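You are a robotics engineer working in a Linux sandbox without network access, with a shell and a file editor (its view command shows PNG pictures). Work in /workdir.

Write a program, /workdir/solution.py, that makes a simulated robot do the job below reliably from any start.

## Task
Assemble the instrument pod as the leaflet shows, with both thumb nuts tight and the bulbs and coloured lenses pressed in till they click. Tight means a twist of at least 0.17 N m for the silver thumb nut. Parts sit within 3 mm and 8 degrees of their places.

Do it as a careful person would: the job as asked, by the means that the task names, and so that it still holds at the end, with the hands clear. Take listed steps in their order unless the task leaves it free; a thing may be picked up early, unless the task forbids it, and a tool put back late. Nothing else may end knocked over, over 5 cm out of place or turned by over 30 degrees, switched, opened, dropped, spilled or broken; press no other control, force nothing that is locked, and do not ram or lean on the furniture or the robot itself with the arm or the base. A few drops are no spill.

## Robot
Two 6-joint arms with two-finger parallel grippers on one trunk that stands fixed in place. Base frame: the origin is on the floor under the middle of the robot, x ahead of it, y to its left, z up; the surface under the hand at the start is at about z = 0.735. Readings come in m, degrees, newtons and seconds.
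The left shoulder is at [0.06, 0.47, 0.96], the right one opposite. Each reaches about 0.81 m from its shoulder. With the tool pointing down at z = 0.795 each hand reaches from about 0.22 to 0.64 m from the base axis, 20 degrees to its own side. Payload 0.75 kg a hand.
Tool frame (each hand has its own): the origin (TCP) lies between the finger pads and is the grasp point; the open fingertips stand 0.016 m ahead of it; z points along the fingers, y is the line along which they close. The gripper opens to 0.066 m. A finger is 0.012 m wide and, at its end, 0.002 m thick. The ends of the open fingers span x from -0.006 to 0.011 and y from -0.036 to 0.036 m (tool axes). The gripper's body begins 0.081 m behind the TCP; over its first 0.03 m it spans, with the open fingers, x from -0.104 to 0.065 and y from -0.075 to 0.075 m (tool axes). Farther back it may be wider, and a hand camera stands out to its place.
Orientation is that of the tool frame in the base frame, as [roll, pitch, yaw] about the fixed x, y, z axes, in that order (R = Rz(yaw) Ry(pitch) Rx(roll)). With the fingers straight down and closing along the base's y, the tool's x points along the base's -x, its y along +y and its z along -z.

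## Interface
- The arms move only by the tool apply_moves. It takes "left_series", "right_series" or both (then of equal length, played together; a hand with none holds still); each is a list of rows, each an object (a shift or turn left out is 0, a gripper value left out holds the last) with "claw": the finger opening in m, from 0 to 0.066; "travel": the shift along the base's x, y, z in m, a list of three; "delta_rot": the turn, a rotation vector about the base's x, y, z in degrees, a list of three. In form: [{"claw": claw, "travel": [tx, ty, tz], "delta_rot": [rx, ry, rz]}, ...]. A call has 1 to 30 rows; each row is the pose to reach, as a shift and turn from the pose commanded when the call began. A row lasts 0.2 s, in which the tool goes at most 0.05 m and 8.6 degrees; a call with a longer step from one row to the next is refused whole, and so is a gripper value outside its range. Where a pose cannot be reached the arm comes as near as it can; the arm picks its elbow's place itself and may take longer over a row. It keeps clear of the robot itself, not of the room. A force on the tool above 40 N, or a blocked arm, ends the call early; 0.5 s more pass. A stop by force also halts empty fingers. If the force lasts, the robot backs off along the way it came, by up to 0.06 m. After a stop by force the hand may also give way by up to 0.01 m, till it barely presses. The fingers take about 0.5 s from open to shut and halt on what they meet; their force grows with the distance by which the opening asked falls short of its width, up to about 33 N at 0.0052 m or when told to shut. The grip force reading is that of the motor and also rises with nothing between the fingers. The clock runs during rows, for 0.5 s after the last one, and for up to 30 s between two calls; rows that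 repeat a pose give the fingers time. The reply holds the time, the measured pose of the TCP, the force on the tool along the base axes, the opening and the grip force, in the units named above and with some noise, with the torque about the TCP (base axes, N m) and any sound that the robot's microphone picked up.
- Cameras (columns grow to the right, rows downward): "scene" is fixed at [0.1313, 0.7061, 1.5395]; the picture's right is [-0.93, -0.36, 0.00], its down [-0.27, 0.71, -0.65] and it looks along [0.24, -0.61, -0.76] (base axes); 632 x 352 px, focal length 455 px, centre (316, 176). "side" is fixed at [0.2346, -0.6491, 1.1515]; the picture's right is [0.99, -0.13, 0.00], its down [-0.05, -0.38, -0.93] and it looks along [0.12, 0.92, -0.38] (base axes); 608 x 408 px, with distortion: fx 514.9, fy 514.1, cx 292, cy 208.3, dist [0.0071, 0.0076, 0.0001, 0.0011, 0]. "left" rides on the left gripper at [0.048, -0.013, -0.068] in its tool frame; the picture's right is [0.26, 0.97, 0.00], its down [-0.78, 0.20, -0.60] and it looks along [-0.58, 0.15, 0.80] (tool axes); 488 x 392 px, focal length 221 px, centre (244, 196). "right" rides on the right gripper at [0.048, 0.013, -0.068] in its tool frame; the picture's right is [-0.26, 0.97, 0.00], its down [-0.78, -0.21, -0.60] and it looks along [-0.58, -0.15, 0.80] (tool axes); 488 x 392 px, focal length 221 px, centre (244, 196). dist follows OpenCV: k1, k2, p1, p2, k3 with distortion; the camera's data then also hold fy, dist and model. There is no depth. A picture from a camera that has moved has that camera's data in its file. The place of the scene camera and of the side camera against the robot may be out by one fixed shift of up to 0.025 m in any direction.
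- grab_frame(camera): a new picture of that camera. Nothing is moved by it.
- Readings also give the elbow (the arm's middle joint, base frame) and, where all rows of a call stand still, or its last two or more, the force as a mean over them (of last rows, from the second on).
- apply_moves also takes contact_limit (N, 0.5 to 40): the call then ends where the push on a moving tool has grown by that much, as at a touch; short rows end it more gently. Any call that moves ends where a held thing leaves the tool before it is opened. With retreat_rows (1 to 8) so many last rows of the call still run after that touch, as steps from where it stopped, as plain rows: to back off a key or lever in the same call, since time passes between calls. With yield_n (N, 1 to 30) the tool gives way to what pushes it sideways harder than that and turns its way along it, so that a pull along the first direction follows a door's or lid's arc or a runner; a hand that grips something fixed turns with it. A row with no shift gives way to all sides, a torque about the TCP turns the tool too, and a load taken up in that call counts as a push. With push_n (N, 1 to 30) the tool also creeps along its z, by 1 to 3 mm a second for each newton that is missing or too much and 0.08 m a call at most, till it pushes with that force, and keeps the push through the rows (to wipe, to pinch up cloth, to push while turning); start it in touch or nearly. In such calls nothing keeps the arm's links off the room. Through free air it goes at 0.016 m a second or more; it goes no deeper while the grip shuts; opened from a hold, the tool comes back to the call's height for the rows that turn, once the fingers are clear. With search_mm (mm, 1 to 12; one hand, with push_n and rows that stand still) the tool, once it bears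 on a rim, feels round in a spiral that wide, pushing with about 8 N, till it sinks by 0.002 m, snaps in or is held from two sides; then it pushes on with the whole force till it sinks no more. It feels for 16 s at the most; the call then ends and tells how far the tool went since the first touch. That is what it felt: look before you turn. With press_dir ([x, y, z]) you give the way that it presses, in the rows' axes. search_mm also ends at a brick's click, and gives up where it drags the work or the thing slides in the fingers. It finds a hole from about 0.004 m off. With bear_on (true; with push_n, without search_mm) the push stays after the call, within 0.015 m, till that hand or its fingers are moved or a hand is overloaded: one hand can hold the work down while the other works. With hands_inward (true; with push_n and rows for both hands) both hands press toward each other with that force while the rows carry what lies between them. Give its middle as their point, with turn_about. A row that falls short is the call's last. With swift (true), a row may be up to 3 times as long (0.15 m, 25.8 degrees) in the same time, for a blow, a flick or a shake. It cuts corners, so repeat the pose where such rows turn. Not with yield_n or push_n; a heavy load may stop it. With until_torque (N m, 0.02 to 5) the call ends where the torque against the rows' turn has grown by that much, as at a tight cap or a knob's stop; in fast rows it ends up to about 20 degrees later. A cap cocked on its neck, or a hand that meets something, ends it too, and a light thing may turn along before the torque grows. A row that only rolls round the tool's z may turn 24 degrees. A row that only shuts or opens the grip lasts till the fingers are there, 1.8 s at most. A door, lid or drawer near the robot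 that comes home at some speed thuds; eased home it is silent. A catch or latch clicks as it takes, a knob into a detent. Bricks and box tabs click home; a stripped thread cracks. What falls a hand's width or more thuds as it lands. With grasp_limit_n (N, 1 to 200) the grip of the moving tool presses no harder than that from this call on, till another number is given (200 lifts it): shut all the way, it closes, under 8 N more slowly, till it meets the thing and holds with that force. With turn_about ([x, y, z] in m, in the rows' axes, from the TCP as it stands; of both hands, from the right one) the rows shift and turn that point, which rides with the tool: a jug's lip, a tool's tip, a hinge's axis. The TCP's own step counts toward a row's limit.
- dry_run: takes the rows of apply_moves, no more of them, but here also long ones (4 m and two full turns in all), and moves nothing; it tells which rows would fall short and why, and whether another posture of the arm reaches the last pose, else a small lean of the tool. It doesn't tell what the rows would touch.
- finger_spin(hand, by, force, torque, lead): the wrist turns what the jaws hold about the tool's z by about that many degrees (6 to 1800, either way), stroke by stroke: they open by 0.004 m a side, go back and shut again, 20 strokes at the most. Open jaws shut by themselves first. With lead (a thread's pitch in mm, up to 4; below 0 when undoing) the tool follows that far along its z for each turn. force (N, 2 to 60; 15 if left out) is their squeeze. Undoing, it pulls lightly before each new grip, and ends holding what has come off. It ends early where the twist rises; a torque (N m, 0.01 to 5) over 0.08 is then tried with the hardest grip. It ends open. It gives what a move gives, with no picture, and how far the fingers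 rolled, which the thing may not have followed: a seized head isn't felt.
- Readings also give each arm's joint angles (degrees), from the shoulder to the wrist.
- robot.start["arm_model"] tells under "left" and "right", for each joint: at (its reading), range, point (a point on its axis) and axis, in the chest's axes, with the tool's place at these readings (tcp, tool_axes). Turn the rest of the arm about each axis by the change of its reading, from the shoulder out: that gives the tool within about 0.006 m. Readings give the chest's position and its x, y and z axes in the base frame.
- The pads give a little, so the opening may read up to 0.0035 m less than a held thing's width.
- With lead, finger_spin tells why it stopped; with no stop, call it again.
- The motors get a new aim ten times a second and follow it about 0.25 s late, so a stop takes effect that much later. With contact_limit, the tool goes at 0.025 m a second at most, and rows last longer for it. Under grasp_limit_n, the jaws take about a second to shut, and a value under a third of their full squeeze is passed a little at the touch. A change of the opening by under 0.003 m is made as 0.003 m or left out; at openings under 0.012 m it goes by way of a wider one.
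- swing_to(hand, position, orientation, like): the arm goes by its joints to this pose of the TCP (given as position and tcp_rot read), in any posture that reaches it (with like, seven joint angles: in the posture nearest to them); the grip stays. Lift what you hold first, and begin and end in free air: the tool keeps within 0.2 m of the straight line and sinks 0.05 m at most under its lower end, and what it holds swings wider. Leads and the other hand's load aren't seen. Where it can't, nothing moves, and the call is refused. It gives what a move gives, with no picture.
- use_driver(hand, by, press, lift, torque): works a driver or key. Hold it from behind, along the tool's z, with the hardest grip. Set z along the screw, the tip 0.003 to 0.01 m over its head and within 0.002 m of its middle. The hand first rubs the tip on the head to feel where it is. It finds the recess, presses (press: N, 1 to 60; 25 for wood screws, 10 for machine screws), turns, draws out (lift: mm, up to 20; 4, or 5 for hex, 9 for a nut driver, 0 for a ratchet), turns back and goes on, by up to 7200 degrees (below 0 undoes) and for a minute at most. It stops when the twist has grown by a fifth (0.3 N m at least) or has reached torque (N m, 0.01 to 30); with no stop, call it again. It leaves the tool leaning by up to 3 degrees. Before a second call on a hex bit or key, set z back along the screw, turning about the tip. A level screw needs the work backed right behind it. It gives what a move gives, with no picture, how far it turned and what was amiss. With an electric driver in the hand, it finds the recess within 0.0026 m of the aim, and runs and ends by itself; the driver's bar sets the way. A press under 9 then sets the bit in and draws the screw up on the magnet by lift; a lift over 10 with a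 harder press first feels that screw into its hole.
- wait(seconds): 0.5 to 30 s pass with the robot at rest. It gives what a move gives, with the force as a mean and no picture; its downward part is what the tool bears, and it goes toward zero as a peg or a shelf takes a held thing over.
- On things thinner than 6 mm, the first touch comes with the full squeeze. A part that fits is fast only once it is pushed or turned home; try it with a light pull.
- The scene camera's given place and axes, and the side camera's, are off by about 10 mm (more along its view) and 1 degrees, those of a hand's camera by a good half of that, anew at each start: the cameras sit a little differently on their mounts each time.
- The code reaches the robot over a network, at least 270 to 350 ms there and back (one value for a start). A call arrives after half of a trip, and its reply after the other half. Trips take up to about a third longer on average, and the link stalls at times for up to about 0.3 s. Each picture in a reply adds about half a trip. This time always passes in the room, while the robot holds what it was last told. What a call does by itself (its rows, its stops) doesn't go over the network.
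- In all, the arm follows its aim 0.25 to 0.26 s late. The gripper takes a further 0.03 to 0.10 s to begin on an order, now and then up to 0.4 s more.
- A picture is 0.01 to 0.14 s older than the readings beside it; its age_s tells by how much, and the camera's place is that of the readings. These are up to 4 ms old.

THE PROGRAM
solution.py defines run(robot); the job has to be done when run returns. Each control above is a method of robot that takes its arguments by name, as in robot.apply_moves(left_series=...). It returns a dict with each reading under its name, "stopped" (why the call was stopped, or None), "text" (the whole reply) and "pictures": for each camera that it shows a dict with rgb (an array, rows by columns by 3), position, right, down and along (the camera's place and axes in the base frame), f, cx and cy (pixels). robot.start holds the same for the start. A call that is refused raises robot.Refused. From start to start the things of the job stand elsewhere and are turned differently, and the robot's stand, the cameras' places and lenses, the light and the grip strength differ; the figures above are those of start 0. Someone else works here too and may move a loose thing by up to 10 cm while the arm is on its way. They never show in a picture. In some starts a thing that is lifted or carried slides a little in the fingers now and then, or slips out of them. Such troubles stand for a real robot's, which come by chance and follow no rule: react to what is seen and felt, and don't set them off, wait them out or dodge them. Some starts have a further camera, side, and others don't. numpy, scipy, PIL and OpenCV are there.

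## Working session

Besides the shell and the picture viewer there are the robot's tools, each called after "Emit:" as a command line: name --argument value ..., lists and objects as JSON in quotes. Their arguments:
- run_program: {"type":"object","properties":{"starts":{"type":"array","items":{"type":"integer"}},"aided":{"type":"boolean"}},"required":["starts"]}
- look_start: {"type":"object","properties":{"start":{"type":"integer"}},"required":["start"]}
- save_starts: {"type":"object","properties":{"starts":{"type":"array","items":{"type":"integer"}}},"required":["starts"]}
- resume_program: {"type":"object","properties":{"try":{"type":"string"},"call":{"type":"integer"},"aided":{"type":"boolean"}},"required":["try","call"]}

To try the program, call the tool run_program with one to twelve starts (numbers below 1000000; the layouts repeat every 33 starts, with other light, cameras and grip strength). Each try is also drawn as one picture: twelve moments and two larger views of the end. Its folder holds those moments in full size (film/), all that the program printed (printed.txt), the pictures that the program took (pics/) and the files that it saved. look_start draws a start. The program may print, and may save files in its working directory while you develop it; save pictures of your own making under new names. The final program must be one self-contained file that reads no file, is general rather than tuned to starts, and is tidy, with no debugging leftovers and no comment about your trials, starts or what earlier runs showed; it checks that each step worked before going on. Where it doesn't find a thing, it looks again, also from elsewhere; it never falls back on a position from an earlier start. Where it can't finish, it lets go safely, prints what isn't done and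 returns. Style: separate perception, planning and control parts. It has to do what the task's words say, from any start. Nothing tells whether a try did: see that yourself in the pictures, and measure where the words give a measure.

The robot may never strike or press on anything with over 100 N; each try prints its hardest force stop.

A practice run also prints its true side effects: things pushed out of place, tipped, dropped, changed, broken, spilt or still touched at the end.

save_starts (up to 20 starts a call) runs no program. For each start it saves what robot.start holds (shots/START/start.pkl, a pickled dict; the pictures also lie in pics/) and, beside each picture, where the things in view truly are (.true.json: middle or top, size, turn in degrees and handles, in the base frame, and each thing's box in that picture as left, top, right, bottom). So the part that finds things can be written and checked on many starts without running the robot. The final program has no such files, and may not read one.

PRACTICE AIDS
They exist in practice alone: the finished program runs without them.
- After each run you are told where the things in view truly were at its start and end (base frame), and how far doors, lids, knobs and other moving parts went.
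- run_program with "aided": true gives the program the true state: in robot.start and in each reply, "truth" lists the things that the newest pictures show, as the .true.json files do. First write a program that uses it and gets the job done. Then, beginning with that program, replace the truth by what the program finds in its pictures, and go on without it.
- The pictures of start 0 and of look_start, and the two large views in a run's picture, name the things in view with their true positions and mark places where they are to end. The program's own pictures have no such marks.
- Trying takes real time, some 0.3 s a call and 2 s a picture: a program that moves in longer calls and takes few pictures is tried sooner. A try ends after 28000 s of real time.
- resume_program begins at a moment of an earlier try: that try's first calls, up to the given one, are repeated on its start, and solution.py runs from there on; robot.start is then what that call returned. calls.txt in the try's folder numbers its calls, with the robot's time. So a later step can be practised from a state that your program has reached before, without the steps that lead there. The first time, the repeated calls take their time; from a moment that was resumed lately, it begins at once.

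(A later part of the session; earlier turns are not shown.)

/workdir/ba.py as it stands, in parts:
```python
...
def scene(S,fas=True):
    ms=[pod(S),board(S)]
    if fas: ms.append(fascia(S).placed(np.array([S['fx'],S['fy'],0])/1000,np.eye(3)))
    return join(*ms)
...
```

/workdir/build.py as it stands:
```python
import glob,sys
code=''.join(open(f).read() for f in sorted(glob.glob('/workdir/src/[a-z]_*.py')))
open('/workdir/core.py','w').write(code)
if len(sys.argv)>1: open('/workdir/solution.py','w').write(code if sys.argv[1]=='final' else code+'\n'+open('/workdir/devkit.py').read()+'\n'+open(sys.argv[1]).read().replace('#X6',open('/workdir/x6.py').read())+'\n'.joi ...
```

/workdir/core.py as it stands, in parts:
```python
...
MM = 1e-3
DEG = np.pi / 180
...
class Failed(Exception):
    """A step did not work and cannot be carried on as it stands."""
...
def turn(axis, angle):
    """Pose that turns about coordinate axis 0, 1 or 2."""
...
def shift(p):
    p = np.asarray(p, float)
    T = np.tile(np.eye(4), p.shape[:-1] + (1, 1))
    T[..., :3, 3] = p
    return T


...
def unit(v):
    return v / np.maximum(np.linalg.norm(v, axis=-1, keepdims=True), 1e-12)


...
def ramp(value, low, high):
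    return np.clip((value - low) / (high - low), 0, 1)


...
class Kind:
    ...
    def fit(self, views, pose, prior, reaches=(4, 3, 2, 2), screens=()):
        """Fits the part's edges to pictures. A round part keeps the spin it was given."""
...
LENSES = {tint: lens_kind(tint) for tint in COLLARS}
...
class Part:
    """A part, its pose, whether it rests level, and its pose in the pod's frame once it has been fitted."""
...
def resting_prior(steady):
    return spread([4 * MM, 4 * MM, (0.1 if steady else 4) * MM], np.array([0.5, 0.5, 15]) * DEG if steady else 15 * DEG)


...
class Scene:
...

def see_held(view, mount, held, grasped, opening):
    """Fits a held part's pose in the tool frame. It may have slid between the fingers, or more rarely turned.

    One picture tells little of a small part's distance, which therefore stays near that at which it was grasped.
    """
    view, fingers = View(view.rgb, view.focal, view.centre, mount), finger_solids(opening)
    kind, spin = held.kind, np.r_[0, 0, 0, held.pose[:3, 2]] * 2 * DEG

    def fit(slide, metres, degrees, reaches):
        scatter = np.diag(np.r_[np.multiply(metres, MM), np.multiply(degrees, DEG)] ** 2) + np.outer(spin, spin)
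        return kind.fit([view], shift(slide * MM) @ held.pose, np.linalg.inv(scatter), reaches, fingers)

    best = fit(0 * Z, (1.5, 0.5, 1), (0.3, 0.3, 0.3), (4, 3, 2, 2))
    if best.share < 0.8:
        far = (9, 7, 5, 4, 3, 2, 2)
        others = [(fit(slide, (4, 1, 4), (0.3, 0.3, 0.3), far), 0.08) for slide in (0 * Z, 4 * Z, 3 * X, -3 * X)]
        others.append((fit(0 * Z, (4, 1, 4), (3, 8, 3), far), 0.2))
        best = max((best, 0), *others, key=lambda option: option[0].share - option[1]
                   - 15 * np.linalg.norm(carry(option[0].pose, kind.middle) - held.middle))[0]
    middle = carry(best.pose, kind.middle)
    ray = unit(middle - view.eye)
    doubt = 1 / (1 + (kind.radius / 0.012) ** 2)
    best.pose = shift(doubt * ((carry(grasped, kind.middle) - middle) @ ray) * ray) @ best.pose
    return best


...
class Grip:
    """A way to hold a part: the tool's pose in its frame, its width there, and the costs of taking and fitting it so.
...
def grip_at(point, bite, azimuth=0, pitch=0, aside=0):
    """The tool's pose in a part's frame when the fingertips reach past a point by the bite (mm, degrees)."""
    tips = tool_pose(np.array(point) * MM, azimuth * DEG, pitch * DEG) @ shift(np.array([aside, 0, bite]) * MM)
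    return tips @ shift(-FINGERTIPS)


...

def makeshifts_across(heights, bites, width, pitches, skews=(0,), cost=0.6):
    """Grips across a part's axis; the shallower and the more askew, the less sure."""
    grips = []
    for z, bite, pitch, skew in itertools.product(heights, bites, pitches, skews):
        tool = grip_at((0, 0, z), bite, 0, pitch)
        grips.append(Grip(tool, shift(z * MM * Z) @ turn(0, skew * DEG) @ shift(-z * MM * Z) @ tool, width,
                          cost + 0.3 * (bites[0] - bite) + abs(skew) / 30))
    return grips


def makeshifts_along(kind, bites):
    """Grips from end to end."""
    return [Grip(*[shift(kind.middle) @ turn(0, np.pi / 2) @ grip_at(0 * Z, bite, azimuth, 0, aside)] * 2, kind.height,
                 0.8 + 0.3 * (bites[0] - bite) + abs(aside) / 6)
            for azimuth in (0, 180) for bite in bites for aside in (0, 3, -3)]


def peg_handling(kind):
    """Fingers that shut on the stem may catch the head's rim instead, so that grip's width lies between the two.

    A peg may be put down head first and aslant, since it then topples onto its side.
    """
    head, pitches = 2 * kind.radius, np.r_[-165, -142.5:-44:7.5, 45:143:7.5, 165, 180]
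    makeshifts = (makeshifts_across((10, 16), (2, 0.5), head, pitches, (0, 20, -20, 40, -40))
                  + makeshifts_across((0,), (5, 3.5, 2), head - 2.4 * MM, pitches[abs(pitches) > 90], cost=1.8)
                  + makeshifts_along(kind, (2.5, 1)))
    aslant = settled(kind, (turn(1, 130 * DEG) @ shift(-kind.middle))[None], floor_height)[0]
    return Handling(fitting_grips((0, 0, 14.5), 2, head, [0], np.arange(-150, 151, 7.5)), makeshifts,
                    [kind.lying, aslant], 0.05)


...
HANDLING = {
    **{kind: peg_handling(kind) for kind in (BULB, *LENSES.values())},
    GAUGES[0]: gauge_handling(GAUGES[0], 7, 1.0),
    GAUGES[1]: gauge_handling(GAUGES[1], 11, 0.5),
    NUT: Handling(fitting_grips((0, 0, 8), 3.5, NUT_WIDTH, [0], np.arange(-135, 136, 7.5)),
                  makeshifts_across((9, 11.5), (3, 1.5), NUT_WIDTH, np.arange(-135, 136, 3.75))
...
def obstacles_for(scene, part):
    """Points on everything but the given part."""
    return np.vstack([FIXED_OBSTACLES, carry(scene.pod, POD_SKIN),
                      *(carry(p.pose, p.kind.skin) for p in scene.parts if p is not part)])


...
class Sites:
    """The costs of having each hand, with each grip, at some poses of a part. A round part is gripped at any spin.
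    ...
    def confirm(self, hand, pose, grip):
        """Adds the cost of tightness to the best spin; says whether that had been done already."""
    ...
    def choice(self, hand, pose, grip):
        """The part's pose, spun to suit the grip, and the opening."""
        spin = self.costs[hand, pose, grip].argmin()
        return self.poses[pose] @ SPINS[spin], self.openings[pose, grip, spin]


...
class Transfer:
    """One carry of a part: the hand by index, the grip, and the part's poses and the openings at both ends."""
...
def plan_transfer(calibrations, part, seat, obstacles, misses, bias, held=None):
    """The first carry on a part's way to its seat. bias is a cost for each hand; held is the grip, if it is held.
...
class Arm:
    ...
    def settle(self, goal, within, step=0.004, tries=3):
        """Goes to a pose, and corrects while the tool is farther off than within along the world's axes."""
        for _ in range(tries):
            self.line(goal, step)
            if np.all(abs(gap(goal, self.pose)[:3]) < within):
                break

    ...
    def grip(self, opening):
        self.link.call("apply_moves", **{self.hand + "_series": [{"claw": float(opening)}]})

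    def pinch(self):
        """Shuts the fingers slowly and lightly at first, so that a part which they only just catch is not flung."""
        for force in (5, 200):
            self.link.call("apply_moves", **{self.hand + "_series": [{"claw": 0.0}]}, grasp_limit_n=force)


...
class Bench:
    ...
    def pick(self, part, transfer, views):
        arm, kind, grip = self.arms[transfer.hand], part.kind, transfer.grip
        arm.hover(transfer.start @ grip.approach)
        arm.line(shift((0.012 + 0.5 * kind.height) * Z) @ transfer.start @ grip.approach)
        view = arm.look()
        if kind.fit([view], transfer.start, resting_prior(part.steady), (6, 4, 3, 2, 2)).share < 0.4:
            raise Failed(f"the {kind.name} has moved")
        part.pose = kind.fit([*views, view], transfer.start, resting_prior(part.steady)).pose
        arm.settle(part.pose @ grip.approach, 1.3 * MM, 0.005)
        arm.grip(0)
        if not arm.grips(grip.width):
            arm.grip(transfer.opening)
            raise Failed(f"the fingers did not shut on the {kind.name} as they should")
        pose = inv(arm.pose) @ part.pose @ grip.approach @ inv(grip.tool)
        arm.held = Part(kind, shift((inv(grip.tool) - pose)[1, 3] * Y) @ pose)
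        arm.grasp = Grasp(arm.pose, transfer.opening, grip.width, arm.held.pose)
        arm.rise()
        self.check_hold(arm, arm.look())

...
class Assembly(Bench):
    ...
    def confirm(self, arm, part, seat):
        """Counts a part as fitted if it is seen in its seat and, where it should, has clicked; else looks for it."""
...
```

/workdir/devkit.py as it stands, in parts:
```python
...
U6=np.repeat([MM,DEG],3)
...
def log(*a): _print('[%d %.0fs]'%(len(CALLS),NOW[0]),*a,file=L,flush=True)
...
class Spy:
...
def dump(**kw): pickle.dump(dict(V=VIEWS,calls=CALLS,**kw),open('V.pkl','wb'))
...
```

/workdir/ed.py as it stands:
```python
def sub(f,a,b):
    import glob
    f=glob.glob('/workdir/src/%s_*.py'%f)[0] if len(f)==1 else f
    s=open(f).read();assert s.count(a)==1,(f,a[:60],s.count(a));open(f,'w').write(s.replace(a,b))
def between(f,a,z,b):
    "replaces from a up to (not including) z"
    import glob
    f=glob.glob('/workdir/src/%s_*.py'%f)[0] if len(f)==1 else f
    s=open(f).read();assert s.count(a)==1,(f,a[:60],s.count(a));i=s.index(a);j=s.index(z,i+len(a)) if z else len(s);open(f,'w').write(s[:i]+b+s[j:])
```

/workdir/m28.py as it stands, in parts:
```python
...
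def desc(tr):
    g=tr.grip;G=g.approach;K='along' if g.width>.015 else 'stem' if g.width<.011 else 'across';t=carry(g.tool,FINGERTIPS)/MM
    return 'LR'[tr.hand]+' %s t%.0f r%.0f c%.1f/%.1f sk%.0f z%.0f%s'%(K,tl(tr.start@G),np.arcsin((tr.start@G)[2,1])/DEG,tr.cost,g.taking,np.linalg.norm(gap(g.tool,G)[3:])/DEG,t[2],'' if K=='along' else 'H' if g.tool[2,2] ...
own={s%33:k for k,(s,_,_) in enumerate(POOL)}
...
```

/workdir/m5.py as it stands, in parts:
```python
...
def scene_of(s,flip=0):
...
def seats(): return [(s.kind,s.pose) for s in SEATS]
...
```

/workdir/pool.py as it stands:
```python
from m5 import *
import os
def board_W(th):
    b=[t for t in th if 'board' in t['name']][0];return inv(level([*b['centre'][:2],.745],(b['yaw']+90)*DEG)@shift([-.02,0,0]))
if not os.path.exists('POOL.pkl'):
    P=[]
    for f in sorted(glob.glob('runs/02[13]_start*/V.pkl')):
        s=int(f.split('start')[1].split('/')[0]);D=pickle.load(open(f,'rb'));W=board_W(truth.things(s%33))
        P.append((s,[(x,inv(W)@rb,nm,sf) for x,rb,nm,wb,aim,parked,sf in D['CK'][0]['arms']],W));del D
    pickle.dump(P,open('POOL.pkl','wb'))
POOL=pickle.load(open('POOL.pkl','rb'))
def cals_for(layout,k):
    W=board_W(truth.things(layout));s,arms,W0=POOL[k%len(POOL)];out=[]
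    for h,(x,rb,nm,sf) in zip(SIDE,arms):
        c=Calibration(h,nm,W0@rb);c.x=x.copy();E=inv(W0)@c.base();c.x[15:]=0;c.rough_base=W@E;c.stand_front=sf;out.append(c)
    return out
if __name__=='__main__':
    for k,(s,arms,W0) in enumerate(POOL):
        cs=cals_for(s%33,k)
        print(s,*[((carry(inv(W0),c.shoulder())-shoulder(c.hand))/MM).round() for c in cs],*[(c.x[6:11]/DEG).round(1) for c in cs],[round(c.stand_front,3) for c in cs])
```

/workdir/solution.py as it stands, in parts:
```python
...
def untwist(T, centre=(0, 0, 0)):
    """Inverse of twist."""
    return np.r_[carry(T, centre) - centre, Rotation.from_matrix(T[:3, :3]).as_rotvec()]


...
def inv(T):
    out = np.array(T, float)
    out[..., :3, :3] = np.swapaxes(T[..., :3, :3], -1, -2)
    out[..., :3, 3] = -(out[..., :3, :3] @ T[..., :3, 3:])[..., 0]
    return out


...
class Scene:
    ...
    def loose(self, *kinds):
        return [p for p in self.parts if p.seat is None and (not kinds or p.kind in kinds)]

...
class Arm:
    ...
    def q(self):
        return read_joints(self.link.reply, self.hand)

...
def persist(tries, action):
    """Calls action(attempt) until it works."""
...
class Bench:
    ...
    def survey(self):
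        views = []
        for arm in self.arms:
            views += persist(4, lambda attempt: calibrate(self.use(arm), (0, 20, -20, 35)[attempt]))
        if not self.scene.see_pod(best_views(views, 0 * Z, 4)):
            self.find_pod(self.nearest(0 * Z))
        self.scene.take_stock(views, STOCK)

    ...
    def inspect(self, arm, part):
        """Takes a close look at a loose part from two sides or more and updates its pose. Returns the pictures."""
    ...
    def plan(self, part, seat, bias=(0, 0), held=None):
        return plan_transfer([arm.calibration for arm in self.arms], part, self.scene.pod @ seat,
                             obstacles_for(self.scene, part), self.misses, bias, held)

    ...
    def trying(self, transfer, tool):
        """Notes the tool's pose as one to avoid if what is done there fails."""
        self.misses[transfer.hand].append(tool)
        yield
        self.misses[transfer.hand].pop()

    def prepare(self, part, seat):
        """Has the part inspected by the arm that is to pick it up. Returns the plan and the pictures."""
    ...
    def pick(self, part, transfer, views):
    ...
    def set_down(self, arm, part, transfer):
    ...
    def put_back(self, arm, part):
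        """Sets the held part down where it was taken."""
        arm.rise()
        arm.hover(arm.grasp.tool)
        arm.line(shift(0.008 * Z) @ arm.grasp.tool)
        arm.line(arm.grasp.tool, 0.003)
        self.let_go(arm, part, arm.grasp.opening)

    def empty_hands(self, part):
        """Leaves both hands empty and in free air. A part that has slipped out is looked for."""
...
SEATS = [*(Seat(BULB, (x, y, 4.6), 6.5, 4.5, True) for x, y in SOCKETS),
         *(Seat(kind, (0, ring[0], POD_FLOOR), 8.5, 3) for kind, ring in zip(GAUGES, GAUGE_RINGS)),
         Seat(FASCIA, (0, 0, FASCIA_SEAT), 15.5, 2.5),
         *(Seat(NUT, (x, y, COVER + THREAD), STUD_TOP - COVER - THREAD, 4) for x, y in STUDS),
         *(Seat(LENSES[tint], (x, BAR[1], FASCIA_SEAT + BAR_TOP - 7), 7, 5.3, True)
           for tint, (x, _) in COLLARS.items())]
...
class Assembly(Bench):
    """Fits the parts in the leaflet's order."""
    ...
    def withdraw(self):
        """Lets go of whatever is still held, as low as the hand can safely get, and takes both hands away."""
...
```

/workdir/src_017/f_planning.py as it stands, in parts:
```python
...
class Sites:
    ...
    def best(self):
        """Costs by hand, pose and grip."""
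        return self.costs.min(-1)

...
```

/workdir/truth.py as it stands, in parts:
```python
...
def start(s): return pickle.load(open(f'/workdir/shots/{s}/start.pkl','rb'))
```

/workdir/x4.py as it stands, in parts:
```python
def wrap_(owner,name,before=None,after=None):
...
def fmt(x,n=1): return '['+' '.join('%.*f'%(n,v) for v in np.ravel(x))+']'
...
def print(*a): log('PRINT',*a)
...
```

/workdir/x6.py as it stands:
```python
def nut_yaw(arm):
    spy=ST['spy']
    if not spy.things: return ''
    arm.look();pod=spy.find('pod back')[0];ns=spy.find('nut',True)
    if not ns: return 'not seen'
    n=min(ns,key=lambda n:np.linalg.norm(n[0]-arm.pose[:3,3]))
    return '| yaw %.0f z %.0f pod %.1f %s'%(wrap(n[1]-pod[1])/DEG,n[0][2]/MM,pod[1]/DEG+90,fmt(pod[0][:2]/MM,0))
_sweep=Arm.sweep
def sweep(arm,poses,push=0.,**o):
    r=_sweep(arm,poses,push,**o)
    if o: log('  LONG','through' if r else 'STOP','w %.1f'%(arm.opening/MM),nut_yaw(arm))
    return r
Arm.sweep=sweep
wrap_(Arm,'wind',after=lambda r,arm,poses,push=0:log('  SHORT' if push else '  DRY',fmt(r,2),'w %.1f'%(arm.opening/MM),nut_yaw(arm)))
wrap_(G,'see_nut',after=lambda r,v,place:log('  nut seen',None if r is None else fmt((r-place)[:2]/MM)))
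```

```bash
cd /workdir && grep -h TRIAL runs/028_start*/log.txt | grep -v HELD | cut -c1-170 | head -70; grep -c FAILED runs/028_start*/log.txt
```

```text
[261 407s] TRIAL F gentle MISS moved nan read [0.0 2.5 2.3 0.0 2.3 3.3] res [1.0 0.8 2.4] lat -0.2/0.86
[378 582s] TRIAL B hard MISS moved nan read [0.0 21.5 1.2] res [-0.2 0.9 0.5] lat 0.0/0.77
[479 721s] TRIAL D hard MISS moved nan read [0.0 23.5 1.2] res [-0.8 -0.5 0.4] lat -0.4/0.79
[238 379s] TRIAL J gentle MISS moved nan read [0.0 26.0 2.0 0.0 26.1 3.0] res [0.9 1.3 2.6] lat -0.2/0.45
[401 628s] TRIAL F gentle MISS moved nan read [0.0 25.5 2.3 0.0 25.6 3.3] res [-0.3 -1.1 1.0] lat -0.3/0.88
[435 680s] TRIAL F hard MISS moved nan read [0.0 25.0 1.2] res [-0.9 0.3 0.6] lat -0.1/0.95
[109 174s] TRIAL F gentle MISS moved nan read [14.4 3.7 1.8 0.0 23.9 2.7] res [-0.4 0.1 0.4] lat -0.1/0.82
[243 377s] TRIAL D hard MISS moved nan read [0.0 22.7 1.2] res [0.4 0.7 1.2] lat 0.0/0.81
[396 594s] TRIAL J hard MISS moved nan read [0.0 21.3 1.2] res [0.9 -0.2 1.2] lat 0.1/0.89
[480 722s] TRIAL A gentle MISS moved nan read [17.3 6.3 1.6 16.6 27.6 3.2] res [1.1 0.3 0.6] lat -0.7/0.77
[495 744s] TRIAL I hard MISS moved nan read [0.0 24.4 1.2] res [-0.4 -0.2 0.9] lat -0.1/0.97
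[221 377s] TRIAL D hard DROP DROP moved nan read [11.3 30.7 1.4] res [0.8 0.2 0.6] lat -0.1/0.71
[339 571s] TRIAL D gentle MISS moved nan read [0.0 0.3 2.4 0.0 0.4 3.5] res [-0.3 0.2 0.1] lat -0.8/0.30
[446 750s] TRIAL B hard MISS moved nan read [0.0 24.2 1.4] res [0.7 1.0 1.1] lat 0.0/0.81
[481 807s] TRIAL I hard MISS moved nan read [0.0 23.6 1.3] res [0.5 0.2 0.1] lat -0.0/0.95
[510 855s] TRIAL F hard MISS moved nan read [0.0 21.5 1.3] res [0.7 -0.5 1.0] lat -0.2/0.73
[112 192s] TRIAL C hard MISS moved nan read [0.0 25.6 1.4] res [0.0 -0.1 0.8] lat -0.3/0.27
[424 702s] TRIAL F hard MISS moved nan read [0.0 23.7 1.4] res [0.1 0.4 0.6] lat -0.2/0.82
[209 344s] TRIAL F gentle MISS moved nan read [0.0 2.8 2.3 0.0 3.1 3.4] res [-0.3 -1.0 0.4] lat -0.1/0.86
[81 138s] TRIAL C gentle MISS moved nan read [15.4 6.3 2.2 0.0 19.3 3.1] res [-0.5 -0.3 -0.0] lat -0.3/0.73
[99 165s] TRIAL F hard MISS moved nan read [0.0 20.7 1.3] res [0.9 -0.2 0.3] lat -0.1/0.83
[326 525s] TRIAL B hard DROP the right arm fell short: stopped in row 3 (right hand): the held thing left the tool; the commanded pose is now the measured one moved nan r
[345 555s] TRIAL F gentle MISS moved nan read [2.4 0.2 3.1 0.0 20.5 4.1] res [0.4 -0.4 1.3] lat -0.5/0.87
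[106 175s] TRIAL E hard MISS moved nan read [0.0 22.3 1.2] res [-1.0 0.6 -0.5] lat 1.6/0.31
[125 205s] TRIAL B gentle MISS moved nan read [5.4 0.0 1.6 0.0 10.2 2.7] res [-0.4 0.4 0.8] lat -0.1/0.75
[224 358s] TRIAL F hard MISS moved nan read [0.0 24.5 1.2] res [0.8 0.9 0.6] lat 0.5/0.98
[357 560s] TRIAL D gentle MISS moved nan read [0.0 25.5 2.6 0.0 26.2 3.6] res [0.5 1.6 2.4] lat -0.1/0.73
[79 133s] TRIAL A hard MISS moved nan read [7.4 33.2 1.2] res [0.8 -0.2 1.3] lat -0.9/0.75
[150 242s] TRIAL J hard MISS moved nan read [0.0 23.0 1.3] res [0.2 0.7 1.1] lat -0.1/0.85
[224 354s] TRIAL A gentle DROP DROP moved nan read [12.0 6.8 2.8 11.2 32.7 4.3] res [0.1 -0.5 0.6] lat -2.5/0.66
[272 428s] TRIAL B hard MISS moved nan read [0.0 23.5 1.2] res [-0.3 0.3 1.3] lat 0.0/0.76
[231 374s] TRIAL F gentle MISS moved nan read [0.0 0.0 2.2 0.0 0.0 3.2] res [-0.7 0.7 -0.5] lat 0.1/0.77
[275 444s] TRIAL B hard MISS moved nan read [0.0 20.6 1.4] res [0.0 -0.2 0.6] lat -2.3/0.85
[447 694s] TRIAL C gentle MISS moved nan read [12.8 4.7 2.2 0.0 22.9 3.4] res [-0.5 0.4 -0.6] lat -0.9/0.62
[107 181s] TRIAL J hard MISS moved nan read [0.0 22.1 1.3] res [1.0 -0.5 0.7] lat -1.0/0.77
[145 242s] TRIAL F hard MISS moved nan read [0.0 24.9 1.2] res [-0.2 0.3 1.2] lat -0.4/0.67
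[370 596s] TRIAL F gentle DROP the right arm fell short: stopped in row 9 (right hand): the held thing left the tool; the commanded pose is now the measured one moved nan
[511 815s] TRIAL I gentle MISS moved nan read [0.9 0.1 2.2 0.9 0.1 3.3] res [0.2 0.2 0.8] lat 0.3/0.97
[573 915s] TRIAL J gentle MISS moved nan read [11.9 10.5 2.0 0.0 25.2 3.0] res [0.2 0.1 0.5] lat 0.1/0.96
[422 676s] TRIAL F gentle MISS moved nan read [14.2 4.0 1.6 0.0 20.5 2.5] res [0.1 -0.9 -0.2] lat -1.9/0.78
[532 847s] TRIAL A gentle MISS moved nan read [0.0 20.1 2.1 0.0 20.2 3.1] res [1.2 0.7 1.1] lat -0.2/0.76
runs/028_start10/log.txt:3
runs/028_start12/log.txt:2
runs/028_start16/log.txt:4
runs/028_start17/log.txt:4
runs/028_start19/log.txt:2
runs/028_start2/log.txt:0
runs/028_start26/log.txt:1
runs/028_start3/log.txt:2
runs/028_start4/log.txt:1
runs/028_start5/log.txt:4
runs/028_start6/log.txt:2
runs/028_start9/log.txt:1
```

```bash
cd /workdir && python3 - <<'E'
from ed import *
sub('h','''        if kind.fit([view], transfer.start, resting_prior(part.steady), (6, 4, 3, 2, 2)).share < 0.4:
            raise Failed(f"the {kind.name} has moved")
        part.pose = kind.fit([*views, view], transfer.start, resting_prior(part.steady)).pose
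        arm.settle(part.pose @ grip.approach, 1.3 * MM, 0.005)
        arm.grip(0)
''','''        pose = see_close(views, view, Part(kind, transfer.start, part.steady), arm.pose[:3, 0])
        if pose is None:
            raise Failed(f"the {kind.name} has moved")
        part.pose = pose
        arm.settle(part.pose @ grip.approach, 1.3 * MM, 0.005)
        arm.pinch()
''')
sub('e','''def see_held(view, mount''','''def see_close(views, close, part, forward):
    """A part's pose by earlier pictures and by a last one from just over it; None if that doesn't show it there.

    Across the fingers, which the forward direction lies between, the last picture counts alone if it is clear.
    """
    kind, prior = part.kind, resting_prior(part.steady)
    last = kind.fit([close], part.pose, prior, (6, 4, 3, 2, 2))
    if last.share < 0.4:
        return None
    pose = kind.fit([*views, close], part.pose, prior).pose
    across = unit(np.cross(forward, part.middle - close.eye)) * (last.share > 0.65)
    return shift(across * (across @ (last.pose - pose)[:3] @ np.r_[kind.middle, 1])) @ pose


def see_held(view, mount''')
between('f','def makeshifts_across','def makeshifts_along','''def makeshifts_across(heights, bites, width, pitches, skews=(0,), cost=0.6, waist=None):
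    """Grips across a part's axis; the shallower and the more askew, the less sure.

    Fingertips that don't reach past the height of the part's waist tend to squeeze it out, above all when askew.
    """
    grips = []
    for z, bite, pitch, skew in itertools.product(heights, bites, pitches, skews):
        tool = grip_at((0, 0, z), bite, 0, pitch)
        shallow = ramp(bite - (z - waist) * np.cos(pitch * DEG), 2.5, -1) if waist else 0
        grips.append(Grip(tool, shift(z * MM * Z) @ turn(0, skew * DEG) @ shift(-z * MM * Z) @ tool, width,
                          cost + 0.3 * (bites[0] - bite) + 0.5 * shallow + abs(skew) / 30 * (1 + 2 * shallow)))
    return grips


''')
sub('f','''pitches, (0, 20, -20, 40, -40))''','''pitches, (0, 20, -20, 40, -40), waist=11.5)''')
E
python3 build.py && (OMP_NUM_THREADS=1 python3 m28.py 0 b > /tmp/a0.txt & OMP_NUM_THREADS=1 python3 m28.py 1 b > /tmp/a1.txt; wait; sort -n /tmp/a0.txt /tmp/a1.txt)
```

```text
0 red [ 176. -132.] L across t-33 r15 c10.8/1.2 sk0 z10H
1 bulb[-141.   89.] L along t15 r0 c4.1/0.8 sk0 z13
2 red [ 177. -189.] R along t30 r0 c5.3/1.8 sk0 z9
3 blue[ -47. -227.] R along t0 r-0 c2.9/0.8 sk0 z9
4 red [ -50. -183.] R along t30 r0 c3.1/0.8 sk0 z9
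7 bulb[-111.  -33.] L along t0 r0 c3.7/0.8 sk0 z13 | blue[ -50. -310.] R along t0 r-0 c3.1/0.8 sk0 z9
8 bulb[-92. 272.] L across t-15 r0 c3.6/0.6 sk0 z9H | blue[-141.  -54.] L across t22 r2 c4.9/0.9 sk0 z12S
9 bulb[-79. 309.] L across t-31 r-30 c5.6/0.0 sk0 z15V
11 bulb[-63. 311.] L across t0 r0 c5.7/2.4 sk40 z16V | red [ -38. -157.] L along t-15 r-0 c3.0/0.8 sk0 z9
12 bulb[-118.   55.] L along t15 r0 c3.8/0.8 sk0 z13
13 red [ 195. -104.] R along t-30 r-0 c3.8/0.8 sk0 z9
16 gree[  53. -310.] R across t-15 r0 c4.1/1.7 sk20 z11S
17 red [  69. -138.] R along t15 r0 c3.6/0.8 sk0 z9
24 bulb[-65. 314.] L across t-30 r0 c5.2/1.9 sk20 z11S
25 gree[-156.  -96.] L along t30 r0 c3.1/0.8 sk0 z9
27 bulb[-100.  223.] L along t15 r0 c3.8/0.8 sk0 z13
28 bulb[-107.  291.] L across t30 r0 c6.8/1.9 sk40 z17S | bulb[-111.    2.] R across t30 r0 c5.0/1.3 sk20 z9H | gree[-80.  81.] L across t-23 r0 c3.9/1.3 sk20 z17S
30 blue[-148.   15.] R across t-40 r5 c3.8/0.8 sk0 z11S | red [195. -99.] R across t45 r0 c6.9/1.3 sk20 z17S
31 bulb[-129.  315.] L along t-15 r0 c3.2/0.8 sk0 z13 | gree[  41. -308.] R along t-30 r-0 c5.9/1.8 sk0 z9
```

```bash
cd /workdir && cat pool.py && cat > m29.py <<'E'
from m28 import *
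for s,K in ((0,LENSES['red']),(30,LENSES['red']),(31,LENSES['green']),(2,LENSES['red'])):
  if (s%3==0)!=(sys.argv[1]=='0'): continue
  for c in (own.get(s,s),1,5,9):
    sc,_=scene_of(s);cals=cals_for(s,c)
    for Kk,seat in seats():
        p=[p for p in sc.parts if p.kind is Kk and p.seat is None][0]
        if Kk is K: break
        p.seat=seat;p.pose=seat
    ob=obstacles_for(sc,p)
    tr=plan_transfer(cals,p,seat,ob,([],[]),(0,0));print(s,c,(p.middle/MM).round(),p.pose[:3,2].round(2),desc(tr),'op %.0f'%(tr.opening/MM))
    S=Sites(cals,K,HANDLING[K].makeshifts,p.pose[None],ob,([],[]),True);n=0
    while n<4 and np.isfinite(S.best).any():
        h,pp,g=np.unravel_index(S.best.argmin(),S.best.shape)
        if S.confirm(h,pp,g):
            st,op=S.choice(h,pp,g);print('     ',desc(Transfer(h,S.grips[g],st,op,st,op,False,S.best[h,pp,g])),'op %.0f'%(op/MM));S.best[...,g]=np.inf;n+=1
E
(OMP_NUM_THREADS=1 python3 m29.py 0 > /tmp/a0.txt & OMP_NUM_THREADS=1 python3 m29.py 1 > /tmp/a1.txt; wait; cat /tmp/a0.txt /tmp/a1.txt)
```

```text
from m5 import *
import os
def board_W(th):
    b=[t for t in th if 'board' in t['name']][0];return inv(level([*b['centre'][:2],.745],(b['yaw']+90)*DEG)@shift([-.02,0,0]))
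if not os.path.exists('POOL.pkl'):
    P=[]
    for f in sorted(glob.glob('runs/02[13]_start*/V.pkl')):
        s=int(f.split('start')[1].split('/')[0]);D=pickle.load(open(f,'rb'));W=board_W(truth.things(s%33))
        P.append((s,[(x,inv(W)@rb,nm,sf) for x,rb,nm,wb,aim,parked,sf in D['CK'][0]['arms']],W));del D
    pickle.dump(P,open('POOL.pkl','wb'))
POOL=pickle.load(open('POOL.pkl','rb'))
def cals_for(layout,k):
    W=board_W(truth.things(layout));s,arms,W0=POOL[k%len(POOL)];out=[]
    for h,(x,rb,nm,sf) in zip(SIDE,arms):
        c=Calibration(h,nm,W0@rb);c.x=x.copy();E=inv(W0)@c.base();c.x[15:]=0;c.rough_base=W@E;c.stand_front=sf;out.append(c)
    return out
if __name__=='__main__':
    for k,(s,arms,W0) in enumerate(POOL):
        cs=cals_for(s%33,k)
        print(s,*[((carry(inv(W0),c.shoulder())-shoulder(c.hand))/MM).round() for c in cs],*[(c.x[6:11]/DEG).round(1) for c in cs],[round(c.stand_front,3) for c in cs])
0 0 [ 176. -132.   -4.] [-0.89  0.45  0.  ] L across t-33 r15 c10.8/1.2 sk0 z10H op 18
      L across t-33 r15 c8.6/1.2 sk0 z10H op 18
      R across t34 r11 c8.6/3.7 sk40 z10H op 25
      R across t-34 r-11 c8.8/3.7 sk40 z10H op 25
      R across t-27 r-11 c9.7/2.0 sk40 z9H op 25
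0 1 [ 176. -132.   -4.] [-0.89  0.45  0.  ] R across t-27 r-11 c9.3/2.0 sk40 z9H op 25
      R across t-27 r-11 c7.0/2.0 sk40 z9H op 25
      R across t-27 r-11 c7.7/3.8 sk40 z10H op 25
      R across t34 r11 c8.6/3.7 sk40 z10H op 25
      L across t-33 r15 c8.7/1.2 sk0 z10H op 18
0 5 [ 176. -132.   -4.] [-0.89  0.45  0.  ] L across t33 r-15 c9.5/1.2 sk0 z10H op 21
      L across t33 r-15 c7.3/1.2 sk0 z10H op 21
      L across t-33 r15 c8.4/1.2 sk0 z10H op 18
      R across t-34 r-11 c9.1/3.7 sk40 z10H op 25
      R across t34 r11 c9.1/3.7 sk40 z10H op 25
0 9 [ 176. -132.   -4.] [-0.89  0.45  0.  ] R across t34 r11 c11.2/3.7 sk40 z10H op 25
      R across t34 r11 c8.9/3.7 sk40 z10H op 25
      R across t-34 r-11 c8.9/3.7 sk40 z10H op 25
      R across t-35 r-23 c10.0/4.0 sk40 z10V op 21
      R across t35 r23 c10.0/4.0 sk40 z10V op 21
30 10 [195. -99.  -4.] [0.5  0.87 0.  ] R across t45 r0 c6.9/1.3 sk20 z17S op 25
      R across t45 r0 c4.4/1.3 sk20 z17S op 25
      R across t45 r0 c4.7/1.7 sk20 z16S op 25
      R stem t45 r0 c5.0/2.7 sk0 z1S op 18
      R across t45 r0 c5.3/2.1 sk20 z11S op 25
30 1 [195. -99.  -4.] [0.5  0.87 0.  ] R across t45 r0 c5.4/0.8 sk0 z11S op 25
      R across t45 r0 c2.9/0.8 sk0 z11S op 25
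      R across t38 r0 c3.4/2.0 sk20 z11S op 25
      R across t45 r0 c3.5/1.5 sk0 z10S op 25
      R stem t-38 r0 c3.8/2.7 sk0 z1S op 22
30 5 [195. -99.  -4.] [0.5  0.87 0.  ] R across t45 r0 c7.6/2.1 sk20 z11S op 25
      R across t45 r0 c5.2/2.1 sk20 z11S op 25
      R across t45 r0 c6.4/3.3 sk20 z10S op 25
      R across t45 r0 c6.9/1.3 sk20 z17S op 25
      R across t45 r0 c6.9/1.7 sk20 z16S op 25
30 9 [195. -99.  -4.] [0.5  0.87 0.  ] R across t45 r0 c6.8/1.3 sk20 z17S op 25
      R across t45 r0 c4.4/1.3 sk20 z17S op 25
      R across t45 r0 c4.7/1.7 sk20 z16S op 25
      R stem t45 r0 c5.0/2.7 sk0 z1S op 18
      R across t45 r0 c5.3/2.1 sk20 z11S op 25
31 11 [  41. -308.   -4.] [-0.91 -0.42  0.  ] R along t-30 r-0 c5.9/1.8 sk0 z9 op 23
      R along t-30 r-0 c3.8/1.8 sk0 z9 op 23
      R along t30 r0 c3.8/1.8 sk0 z9 op 23
      R across t-15 r-11 c4.2/2.4 sk40 z16V op 25
      R across t-12 r-11 c4.3/1.9 sk40 z16V op 25
31 1 [  41. -308.   -4.] [-0.91 -0.42  0.  ] R along t-30 r-0 c5.9/1.8 sk0 z9 op 23
      R along t-30 r-0 c3.8/1.8 sk0 z9 op 23
      R along t30 r0 c3.8/1.8 sk0 z9 op 23
      R across t-15 r-11 c4.2/2.4 sk40 z16V op 25
      R across t-12 r-11 c4.3/1.9 sk40 z16V op 25
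31 5 [  41. -308.   -4.] [-0.91 -0.42  0.  ] R along t-30 r-0 c5.9/1.8 sk0 z9 op 23
      R along t-30 r-0 c3.8/1.8 sk0 z9 op 23
      R along t30 r0 c3.8/1.8 sk0 z9 op 23
      R across t-15 r-11 c4.2/2.4 sk40 z16V op 25
      R across t-12 r-11 c4.3/1.9 sk40 z16V op 25
31 9 [  41. -308.   -4.] [-0.91 -0.42  0.  ] R along t-30 r-0 c5.9/1.8 sk0 z9 op 23
      R along t-30 r-0 c3.8/1.8 sk0 z9 op 23
      R along t30 r0 c3.8/1.8 sk0 z9 op 23
      R across t-15 r-11 c4.2/2.4 sk40 z16V op 25
      R across t-12 r-11 c4.3/1.9 sk40 z16V op 25
2 13 [ 177. -189.   -4.] [0.24 0.97 0.  ] R along t30 r0 c5.3/1.8 sk0 z9 op 26
      R along t30 r0 c3.2/1.8 sk0 z9 op 26
      R along t-30 r-0 c3.4/1.8 sk0 z9 op 26
      R along t30 r0 c3.7/1.3 sk0 z9 op 26
      R along t-30 r-0 c3.8/1.3 sk0 z9 op 26
2 1 [ 177. -189.   -4.] [0.24 0.97 0.  ] R along t30 r0 c5.3/1.8 sk0 z9 op 26
      R along t30 r0 c3.2/1.8 sk0 z9 op 26
      R along t-30 r-0 c3.3/1.8 sk0 z9 op 26
      R along t30 r0 c3.6/1.3 sk0 z9 op 26
      R along t-30 r-0 c3.8/1.3 sk0 z9 op 26
2 5 [ 177. -189.   -4.] [0.24 0.97 0.  ] R along t30 r0 c5.6/1.8 sk0 z9 op 26
      R along t30 r0 c3.5/1.8 sk0 z9 op 26
      R along t-30 r-0 c3.6/1.8 sk0 z9 op 26
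      R along t30 r0 c3.9/1.3 sk0 z9 op 26
      R along t-30 r-0 c4.0/1.3 sk0 z9 op 26
2 9 [ 177. -189.   -4.] [0.24 0.97 0.  ] R along t30 r0 c5.5/1.8 sk0 z9 op 26
      R along t30 r0 c3.3/1.8 sk0 z9 op 26
      R along t-30 r-0 c3.5/1.8 sk0 z9 op 26
      R along t30 r0 c3.8/1.3 sk0 z9 op 26
      R along t-30 r-0 c3.9/1.3 sk0 z9 op 26
```

```bash
cd /workdir && cat x4.py && cat devkit.py && cat build.py
```

```text
def wrap_(owner,name,before=None,after=None):
    f=getattr(owner,name) if not isinstance(owner,dict) else owner[name]
    def g(*a,**k):
        if before: before(*a,**k)
        try: r=f(*a,**k)
        except Failed as e:
            if name in('plan','inspect','enter','fit','tighten'): log('  FAILED in',name,e)
            raise
        if after: after(r,*a,**k)
        return r
    if isinstance(owner,dict): owner[name]=g
    else: setattr(owner,name,g)
G=globals();ST={}
def fmt(x,n=1): return '['+' '.join('%.*f'%(n,v) for v in np.ravel(x))+']'
def tell(name):
    spy=ST['spy']
    if not any('board' in t['name'] for t in spy.things.values()) or not spy.find('pod back'): return
    pod=spy.find('pod back')[0];W=inv(level([*pod[0][:2],0],pod[1]+90*DEG))
    log('  truth',*['%s %s t%s y%.0f;'%(t['name'].split()[-1],fmt(carry(W,p)/MM,0),t['tilt'],wrap(y+yaw_of(W)+90*DEG)/DEG) for p,y,t in spy.find(name.split()[-1] if 'lens' not in name and 'gauge' not in name else name.split()[0],True) if np.linalg.norm(carry(W,p)[:2]*[2,1])<.14 and kind_of(t['name'])],'pod',fmt(pod[0][:2]/MM,0),'%.0f'%(pod[1]/DEG+90))
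def tilts(tr,K): return '%.0f/%.0f'%tuple(np.arccos(np.clip(-T[2,2],-1,1))/DEG*np.sign(-T[2,0]+1e-6) for T in(tr.start@tr.grip.approach,tr.goal@tr.grip.tool))+(' MAKESHIFT %.1f w%.0f skew%.0f'%(tr.grip.taking,tr.grip.width/MM,np.linalg.norm(gap(tr.grip.tool,tr.grip.approach)[3:])/DEG) if tr.grip.taking else '')+' roll%.0f'%(np.arcsin((tr.start@tr.grip.approach)[2,1])/DEG)
wrap_(G,'calibrate',after=lambda r,arm,s:(log('calibrated',arm.hand,len(r),fmt(np.linalg.norm(arm.calibration.errors(arm.calibration.x),axis=1),0),'stand %.0f'%(arm.calibration.stand_front/MM)),ST.setdefault('survey',[]).extend(pack(v,h=arm.hand) for v in r)))
wrap_(Scene,'take_stock',after=lambda r,s,*a:log('stock',*['%s%s t%.0f'%(p.kind.name[:5],fmt(p.middle/MM,0),np.arccos(np.clip(p.pose[2,2],-1,1))/DEG) for p in s.loose()]))
_fs=fit_shape
def fit_shape(views,edges_for,pose,*a):
    f=_fs(views,edges_for,pose,*a);ST['fit']=(f,edges_for,pose,views);return f
def pod_seen(r,s,views,*a):
    f,ef,p,_=ST['fit'];mark(ef(views[-1],f.pose,2).points);log('  pod %.2f/%d'%(f.share,f.good),fmt(gap(p,f.pose)/U6))
wrap_(Scene,'fit_pod',after=pod_seen)
def dials_seen(r,s,view):
    f,ef,p,_=ST['fit'];log('  dials',r,'%.2f/%d'%(f.share,f.good),fmt(gap(p,f.pose)/U6))
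wrap_(Scene,'dials_in_place',after=dials_seen)
_refine=refine
def refine(views,kind,pose,steady):
    s=_refine(views,kind,pose,steady);ST.setdefault('ref',[]).append(s)
    if sys._getframe(1).f_code.co_name=='sits': mark(kind.edges(views[-1],s.pose,2).points);log('  sits score %.2f'%s.score,fmt(untwist(s.pose@inv(pose),carry(pose,kind.middle))/U6))
    return s
_kf=Kind.fit
def kf(kind,views,pose,*a):
    f=_kf(kind,views,pose,*a);by=sys._getframe(1).f_code.co_name
    if by in('pick','tighten') and len(views)==1: mark(kind.edges(views[-1],f.pose,2).points);log('  %s share %.2f'%(by,f.share),fmt(untwist(f.pose@inv(pose),carry(pose,kind.middle))/U6))
    return f
Kind.fit=kf
wrap_(Assembly,'sits',after=lambda r,job,v,part:(log('  sits',r),tell(part.kind.name)))
def inspected(r,b,arm,part):
    for k,v in enumerate(r): mark(part.kind.edges(v,part.pose,2).points,k-len(r))
    log('  inspect',part.kind.name,arm.hand,fmt(part.middle/MM,0),*['%.2f/t%.0f%s'%(s.score,np.arccos(np.clip(s.pose[2,2],-1,1))/DEG,'' if s.steady else 'u') for s in sorted(ST['ref'],key=lambda s:-s.score)[:5]],'views',len(r))
wrap_(Bench,'inspect',before=lambda *a:ST.update(ref=[]),after=inspected)
def held_seen(f,view,mount,held,grasped,opening):
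    w=View(view.rgb,view.focal,view.centre,mount);mark(carry(view.pose@inv(mount),held.kind.edges(w,f.pose,2,finger_solids(opening)).points))
    log('  held %.2f/%d'%(f.share,f.good),fmt(untwist(f.pose@inv(held.pose),held.middle)/U6),'open %.1f'%(opening/MM))
wrap_(G,'see_held',after=held_seen)
wrap_(Bench,'pick',before=lambda b,p,tr,v:log('PICK',p.kind.name,b.arms[tr.hand].hand,'final' if tr.final else 'relay',tilts(tr,p.kind),'cost %.1f open %.0f/%.0f'%(tr.cost,tr.opening/MM,tr.release/MM)))
wrap_(Bench,'plan');wrap_(Assembly,'enter');wrap_(Assembly,'fit',before=lambda b,s:log('SEAT',s.kind.name,s.place))
wrap_(Arm,'settle',after=lambda r,arm,goal,*a,**k:log('  settle',fmt(gap(goal,arm.pose)/U6)))
wrap_(Arm,'push',after=lambda r,arm,pose,a,b:log('  push %.0f'%b,fmt(gap(pose,arm.pose)/U6),fmt(arm.link.reply[arm.hand+'_ft_force'],0)))
wrap_(Assembly,'descend',after=lambda r,b,arm,*a:(log('  height %.1f'%r),arm.look(),tell(arm.held.kind.name)))
wrap_(Bench,'lose',before=lambda b,p:log('LOSE',p.kind.name,fmt(p.middle/MM,0)))
wrap_(G,'plan_teamwork',after=lambda t,*a:log('TEAM',t.hand,t.lean,t.half,fmt(carry(t.brace,FINGERTIPS)/MM,0)));wrap_(Assembly,'tighten');wrap_(Assembly,'thumb',before=lambda *a:log('THUMB'))
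def print(*a): log('PRINT',*a)
#X6
KINDS={k.name:k for k in STOCK}
def checkpoint(job,n):
    return dict(n=n,call=len(CALLS),reply={k:v for k,v in job.link.reply.items() if k!='pictures'},arms=[(a.calibration.x,a.calibration.rough_base,a.calibration.nominal_mount,a.white_balance,a.aim,a.parked,a.calibration.stand_front) for a in job.arms],pod=job.scene.pod,parts=[(p.kind.name,p.pose,p.steady,p.seat) for p in job.scene.parts])
def restore(spy,ck):
    job=Assembly.__new__(Assembly);job.link=Link(spy);job.link.reply=ck['reply'];job.scene=Scene();job.scene.pod=job.scene.pod_as_seen=ck['pod'];job.arms=[];job.misses=[[],[]]
    job.scene.parts=[Part(KINDS[n],*r) for n,*r in ck['parts']];CALLS.extend([('',{},{})]*ck['call'])
    for h,(x,rb,nm,wb,aim,parked,sf) in zip(SIDE,ck['arms']):
        a=Arm.__new__(Arm);a.link,a.hand,a.calibration,a.white_balance,a.held,a.parked=job.link,h,Calibration(h,nm,rb),wb,None,parked;job.link.aims[h]=aim;a.calibration.stand_front=sf;a.calibration.x=x;a.grasp=None;job.arms.append(a)
    return job
def run(robot):
    spy=ST['spy']=Spy(robot);CK=[]
    if RESUME: ck=[c for c in pickle.load(open('/workdir/runs/%s/V.pkl'%RESUME[0],'rb'))['CK'] if c['n']==RESUME[1]][0];job=restore(spy,ck)
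    else: job=Assembly(spy)
    def save(): dump(CK=CK,survey=ST.get('survey'),things=[(t['name'],p,y,t) for p,y,t in spy.find('')] if spy.things and not RESUME else [],cal=[(a.calibration.x,a.calibration.rough_base,a.calibration.nominal_mount) for a in job.arms],scene=(job.scene.pod,[(p.kind.name,p.pose,p.steady,p.seat) for p in job.scene.parts]))
    try:
        if not RESUME: job.survey()
        for n,seat in enumerate(SEATS):
            if n in SKIPS.get(START,SKIP) or (RESUME and n<ck['n']): continue
            CK.append(checkpoint(job,n));log('CK',n);job.misses=[[],[]];ST['n']=n
            try:
                part=persist(TRIES,lambda _: job.fit(seat))
                if seat.kind is NUT: job.tighten(part)
                save()
            except Failed as e:
                log('GAVE UP',n,e)
                if n==5: break
            except Exception:
                log('EXC',traceback.format_exc()[-900:]);job.withdraw()
                if n==5: break
        for arm in job.arms: arm.park()
    except Exception: log(traceback.format_exc()[-900:])
    log('END cpu %.0f wall %.0f mem %d'%(time.process_time(),time.time()-T0,__import__('resource').getrusage(0).ru_maxrss/1e3),'fitted',len(job.scene.fitted()));save()
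T0=time.time();STRIP=();THUMB=();import os;START=int(os.getcwd().split('start')[-1]);RESUME=None;SKIP=();SKIPS={};TRIES=4
import pickle,time,traceback,re,sys
np.set_printoptions(precision=2,suppress=True,linewidth=190)
U6=np.repeat([MM,DEG],3)
L=open('log.txt','w');CALLS=[];VIEWS=[];FITS=[];NOW=[0.]
_print=print
def log(*a): _print('[%d %.0fs]'%(len(CALLS),NOW[0]),*a,file=L,flush=True)
def extra(r): return [l for l in r['text'].split('\n') if l and not re.match(r'(t:|left_|right_|chest|\w+ joints allow)',l)]
class Spy:
    "wraps the robot: remembers the truth and logs the calls"
    def __init__(s,robot):
        s.robot=robot;s.start=robot.start;s.Refused=robot.Refused;s.things={};s.last=[];s.note(robot.start)
    def note(s,r):
        for t in r.get('truth') or []:
            key=[k for k,o in s.things.items() if o['name']==t['name'] and (('bulb' not in t['name'] and 'nut' not in t['name']) or np.linalg.norm(np.subtract(o['centre'],t['centre']))<.008)]
            s.things[key[0] if key else len(s.things)]=t
        s.last=r.get('truth') or s.last
    def __getattr__(s,k):
        def f(**kw):
            try: r=getattr(s.robot,k)(**kw)
            except s.Refused as e: log('REFUSED',k,e);raise
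            s.note(r);CALLS.append((k,kw,{a:b for a,b in r.items() if a not in('pictures',)}));NOW[0]=r.get('t',NOW[0])
            if k!='grab_frame':
                x=[l for l in extra(r) if not re.match(r'(Done|Moved|stops so far|The arm (went|swung))',l)]
                if x or r['stopped']: log('   >',k,r['stopped'],' | '.join(x)[:300])
            return r
        return f
    def world(s):
        b=[t for t in s.things.values() if 'board' in t['name']][0]
        return inv(level([*b['centre'][:2],.745],(b['yaw']+90)*DEG)@shift([-.02,0,0]))
    def find(s,name,last=False):
        W=s.world();return [(carry(W,t['centre']),t.get('yaw',0)*DEG+yaw_of(W),t) for t in (s.last if last else s.things.values()) if name in t['name']]
def pack(v,**kw): return dict(rgb=cv2.imencode('.jpg',np.clip(v.rgb*.8,0,255).astype(np.uint8),[cv2.IMWRITE_JPEG_QUALITY,98,cv2.IMWRITE_JPEG_SAMPLING_FACTOR,cv2.IMWRITE_JPEG_SAMPLING_FACTOR_444])[1],pose=v.pose.copy(),hidden=None if v.hidden is None else np.packbits(v.hidden),**kw)
_look=Arm.look
def look(arm):
    v=_look(arm);VIEWS.append(pack(v,h=arm.hand,q=arm.q,tool=arm.pose,opening=arm.opening,call=len(CALLS),by=sys._getframe(1).f_code.co_name+'<'+sys._getframe(2).f_code.co_name,held=arm.held and (arm.held.kind.name,arm.held.pose),marks=[],truth=CALLS[-1][2].get('truth')));return v
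Arm.look=look
def mark(points,n=-1): VIEWS[n]['marks'].append(points)
def dump(**kw): pickle.dump(dict(V=VIEWS,calls=CALLS,**kw),open('V.pkl','wb'))
def kind_of(n): return BULB if 'bulb' in n else NUT if 'nut' in n else FASCIA if 'fascia' in n else GAUGES[0] if 'speed' in n else GAUGES[1] if 'fuel' in n else LENSES[n.split()[0]] if 'lens' in n else None
import glob,sys
code=''.join(open(f).read() for f in sorted(glob.glob('/workdir/src/[a-z]_*.py')))
open('/workdir/core.py','w').write(code)
if len(sys.argv)>1: open('/workdir/solution.py','w').write(code if sys.argv[1]=='final' else code+'\n'+open('/workdir/devkit.py').read()+'\n'+open(sys.argv[1]).read().replace('#X6',open('/workdir/x6.py').read())+'\n'.join(sys.argv[2:])+'\n')
```

```bash
cd /workdir && python3 - <<'E'
s=open('x4.py').read()
s=s.replace("if by in('pick','tighten') and","if by in('see_close','tighten') and")
s=s.replace("wrap_(Bench,'plan')","wrap_(Arm,'pinch',after=lambda r,arm:log('  pinch %.1f %.0f'%(arm.opening/MM,arm.link.reply[arm.hand+'_grip_force'])))\nwrap_(G,'see_close',after=lambda r,vs,v,p,f:r is not None and log('  close',fmt(untwist(r@inv(p.pose),p.middle)/U6)))\nwrap_(Bench,'plan')")
open('x4.py','w').write(s)
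a=s.index('def run(robot)');b=s.index('T0=time.time()')
open('x11.py','w').write(s[:a]+'''def leg(job,part,seat):
    try:
        tr,views=job.prepare(part,seat.pose);arm=job.arms[tr.hand];arm.grip(tr.opening)
        with job.trying(tr,tr.start@tr.grip.approach): job.pick(part,tr,views)
        if tr.final: job.put_back(arm,part)
        else: job.set_down(arm,part,tr)
        log('RESULT ok',part.kind.name,'relay' if not tr.final else '');return tr
    except Failed as e:
        log('RESULT FAIL',part.kind.name,e);persist(3,lambda _:job.empty_hands(part));raise
def run(robot):
    spy=ST['spy']=Spy(robot);job=Assembly(spy)
    try:
        job.survey();todo=[]
        for seat in SEATS:
            p=[p for p in job.scene.loose(seat.kind) if all(p is not q for _,q,_ in todo)]
            if p:
                try: t=job.plan(p[0],seat.pose);c=t.cost+10*(t.grip.taking>0)
                except Failed: c=50
                todo.append((c,p[0],seat))
        for c,p,seat in sorted(todo,key=lambda t:-t[0]):
            if NOW[0]>330: break
            job.misses=[[],[]];at=p.middle
            try: persist(3,lambda _:leg(job,min(job.scene.loose(seat.kind),key=lambda q:np.linalg.norm(q.middle-at)),seat))
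            except (Failed,ValueError) as e: log('GAVE UP',e)
        job.withdraw()
    except Exception: log(traceback.format_exc()[-900:])
    dump(survey=ST.get('survey'),cal=[(a.calibration.x,a.calibration.rough_base,a.calibration.nominal_mount) for a in job.arms])
'''+s[b:])
E
python3 build.py x11.py && python3 -c "import ast;ast.parse(open('solution.py').read())" && python3 - <<'E'
from m5 import *
# see_close smoke test
import inspect;print(inspect.getsource(see_close)[-260:])
a=np.array([.6,.8,0]);P=shift([.1,.2,.3])@turn(1,.4);Q=shift([.002,0,0])@P;m=np.array([0,0,.01])
print(a*(a@(Q-P)[:3]@np.r_[m,1]))
E
```

```text
.4:
        return None
    pose = kind.fit([*views, close], part.pose, prior).pose
    across = unit(np.cross(forward, part.middle - close.eye)) * (last.share > 0.65)
    return shift(across * (across @ (last.pose - pose)[:3] @ np.r_[kind.middle, 1])) @ pose

[0. 0. 0.]
```

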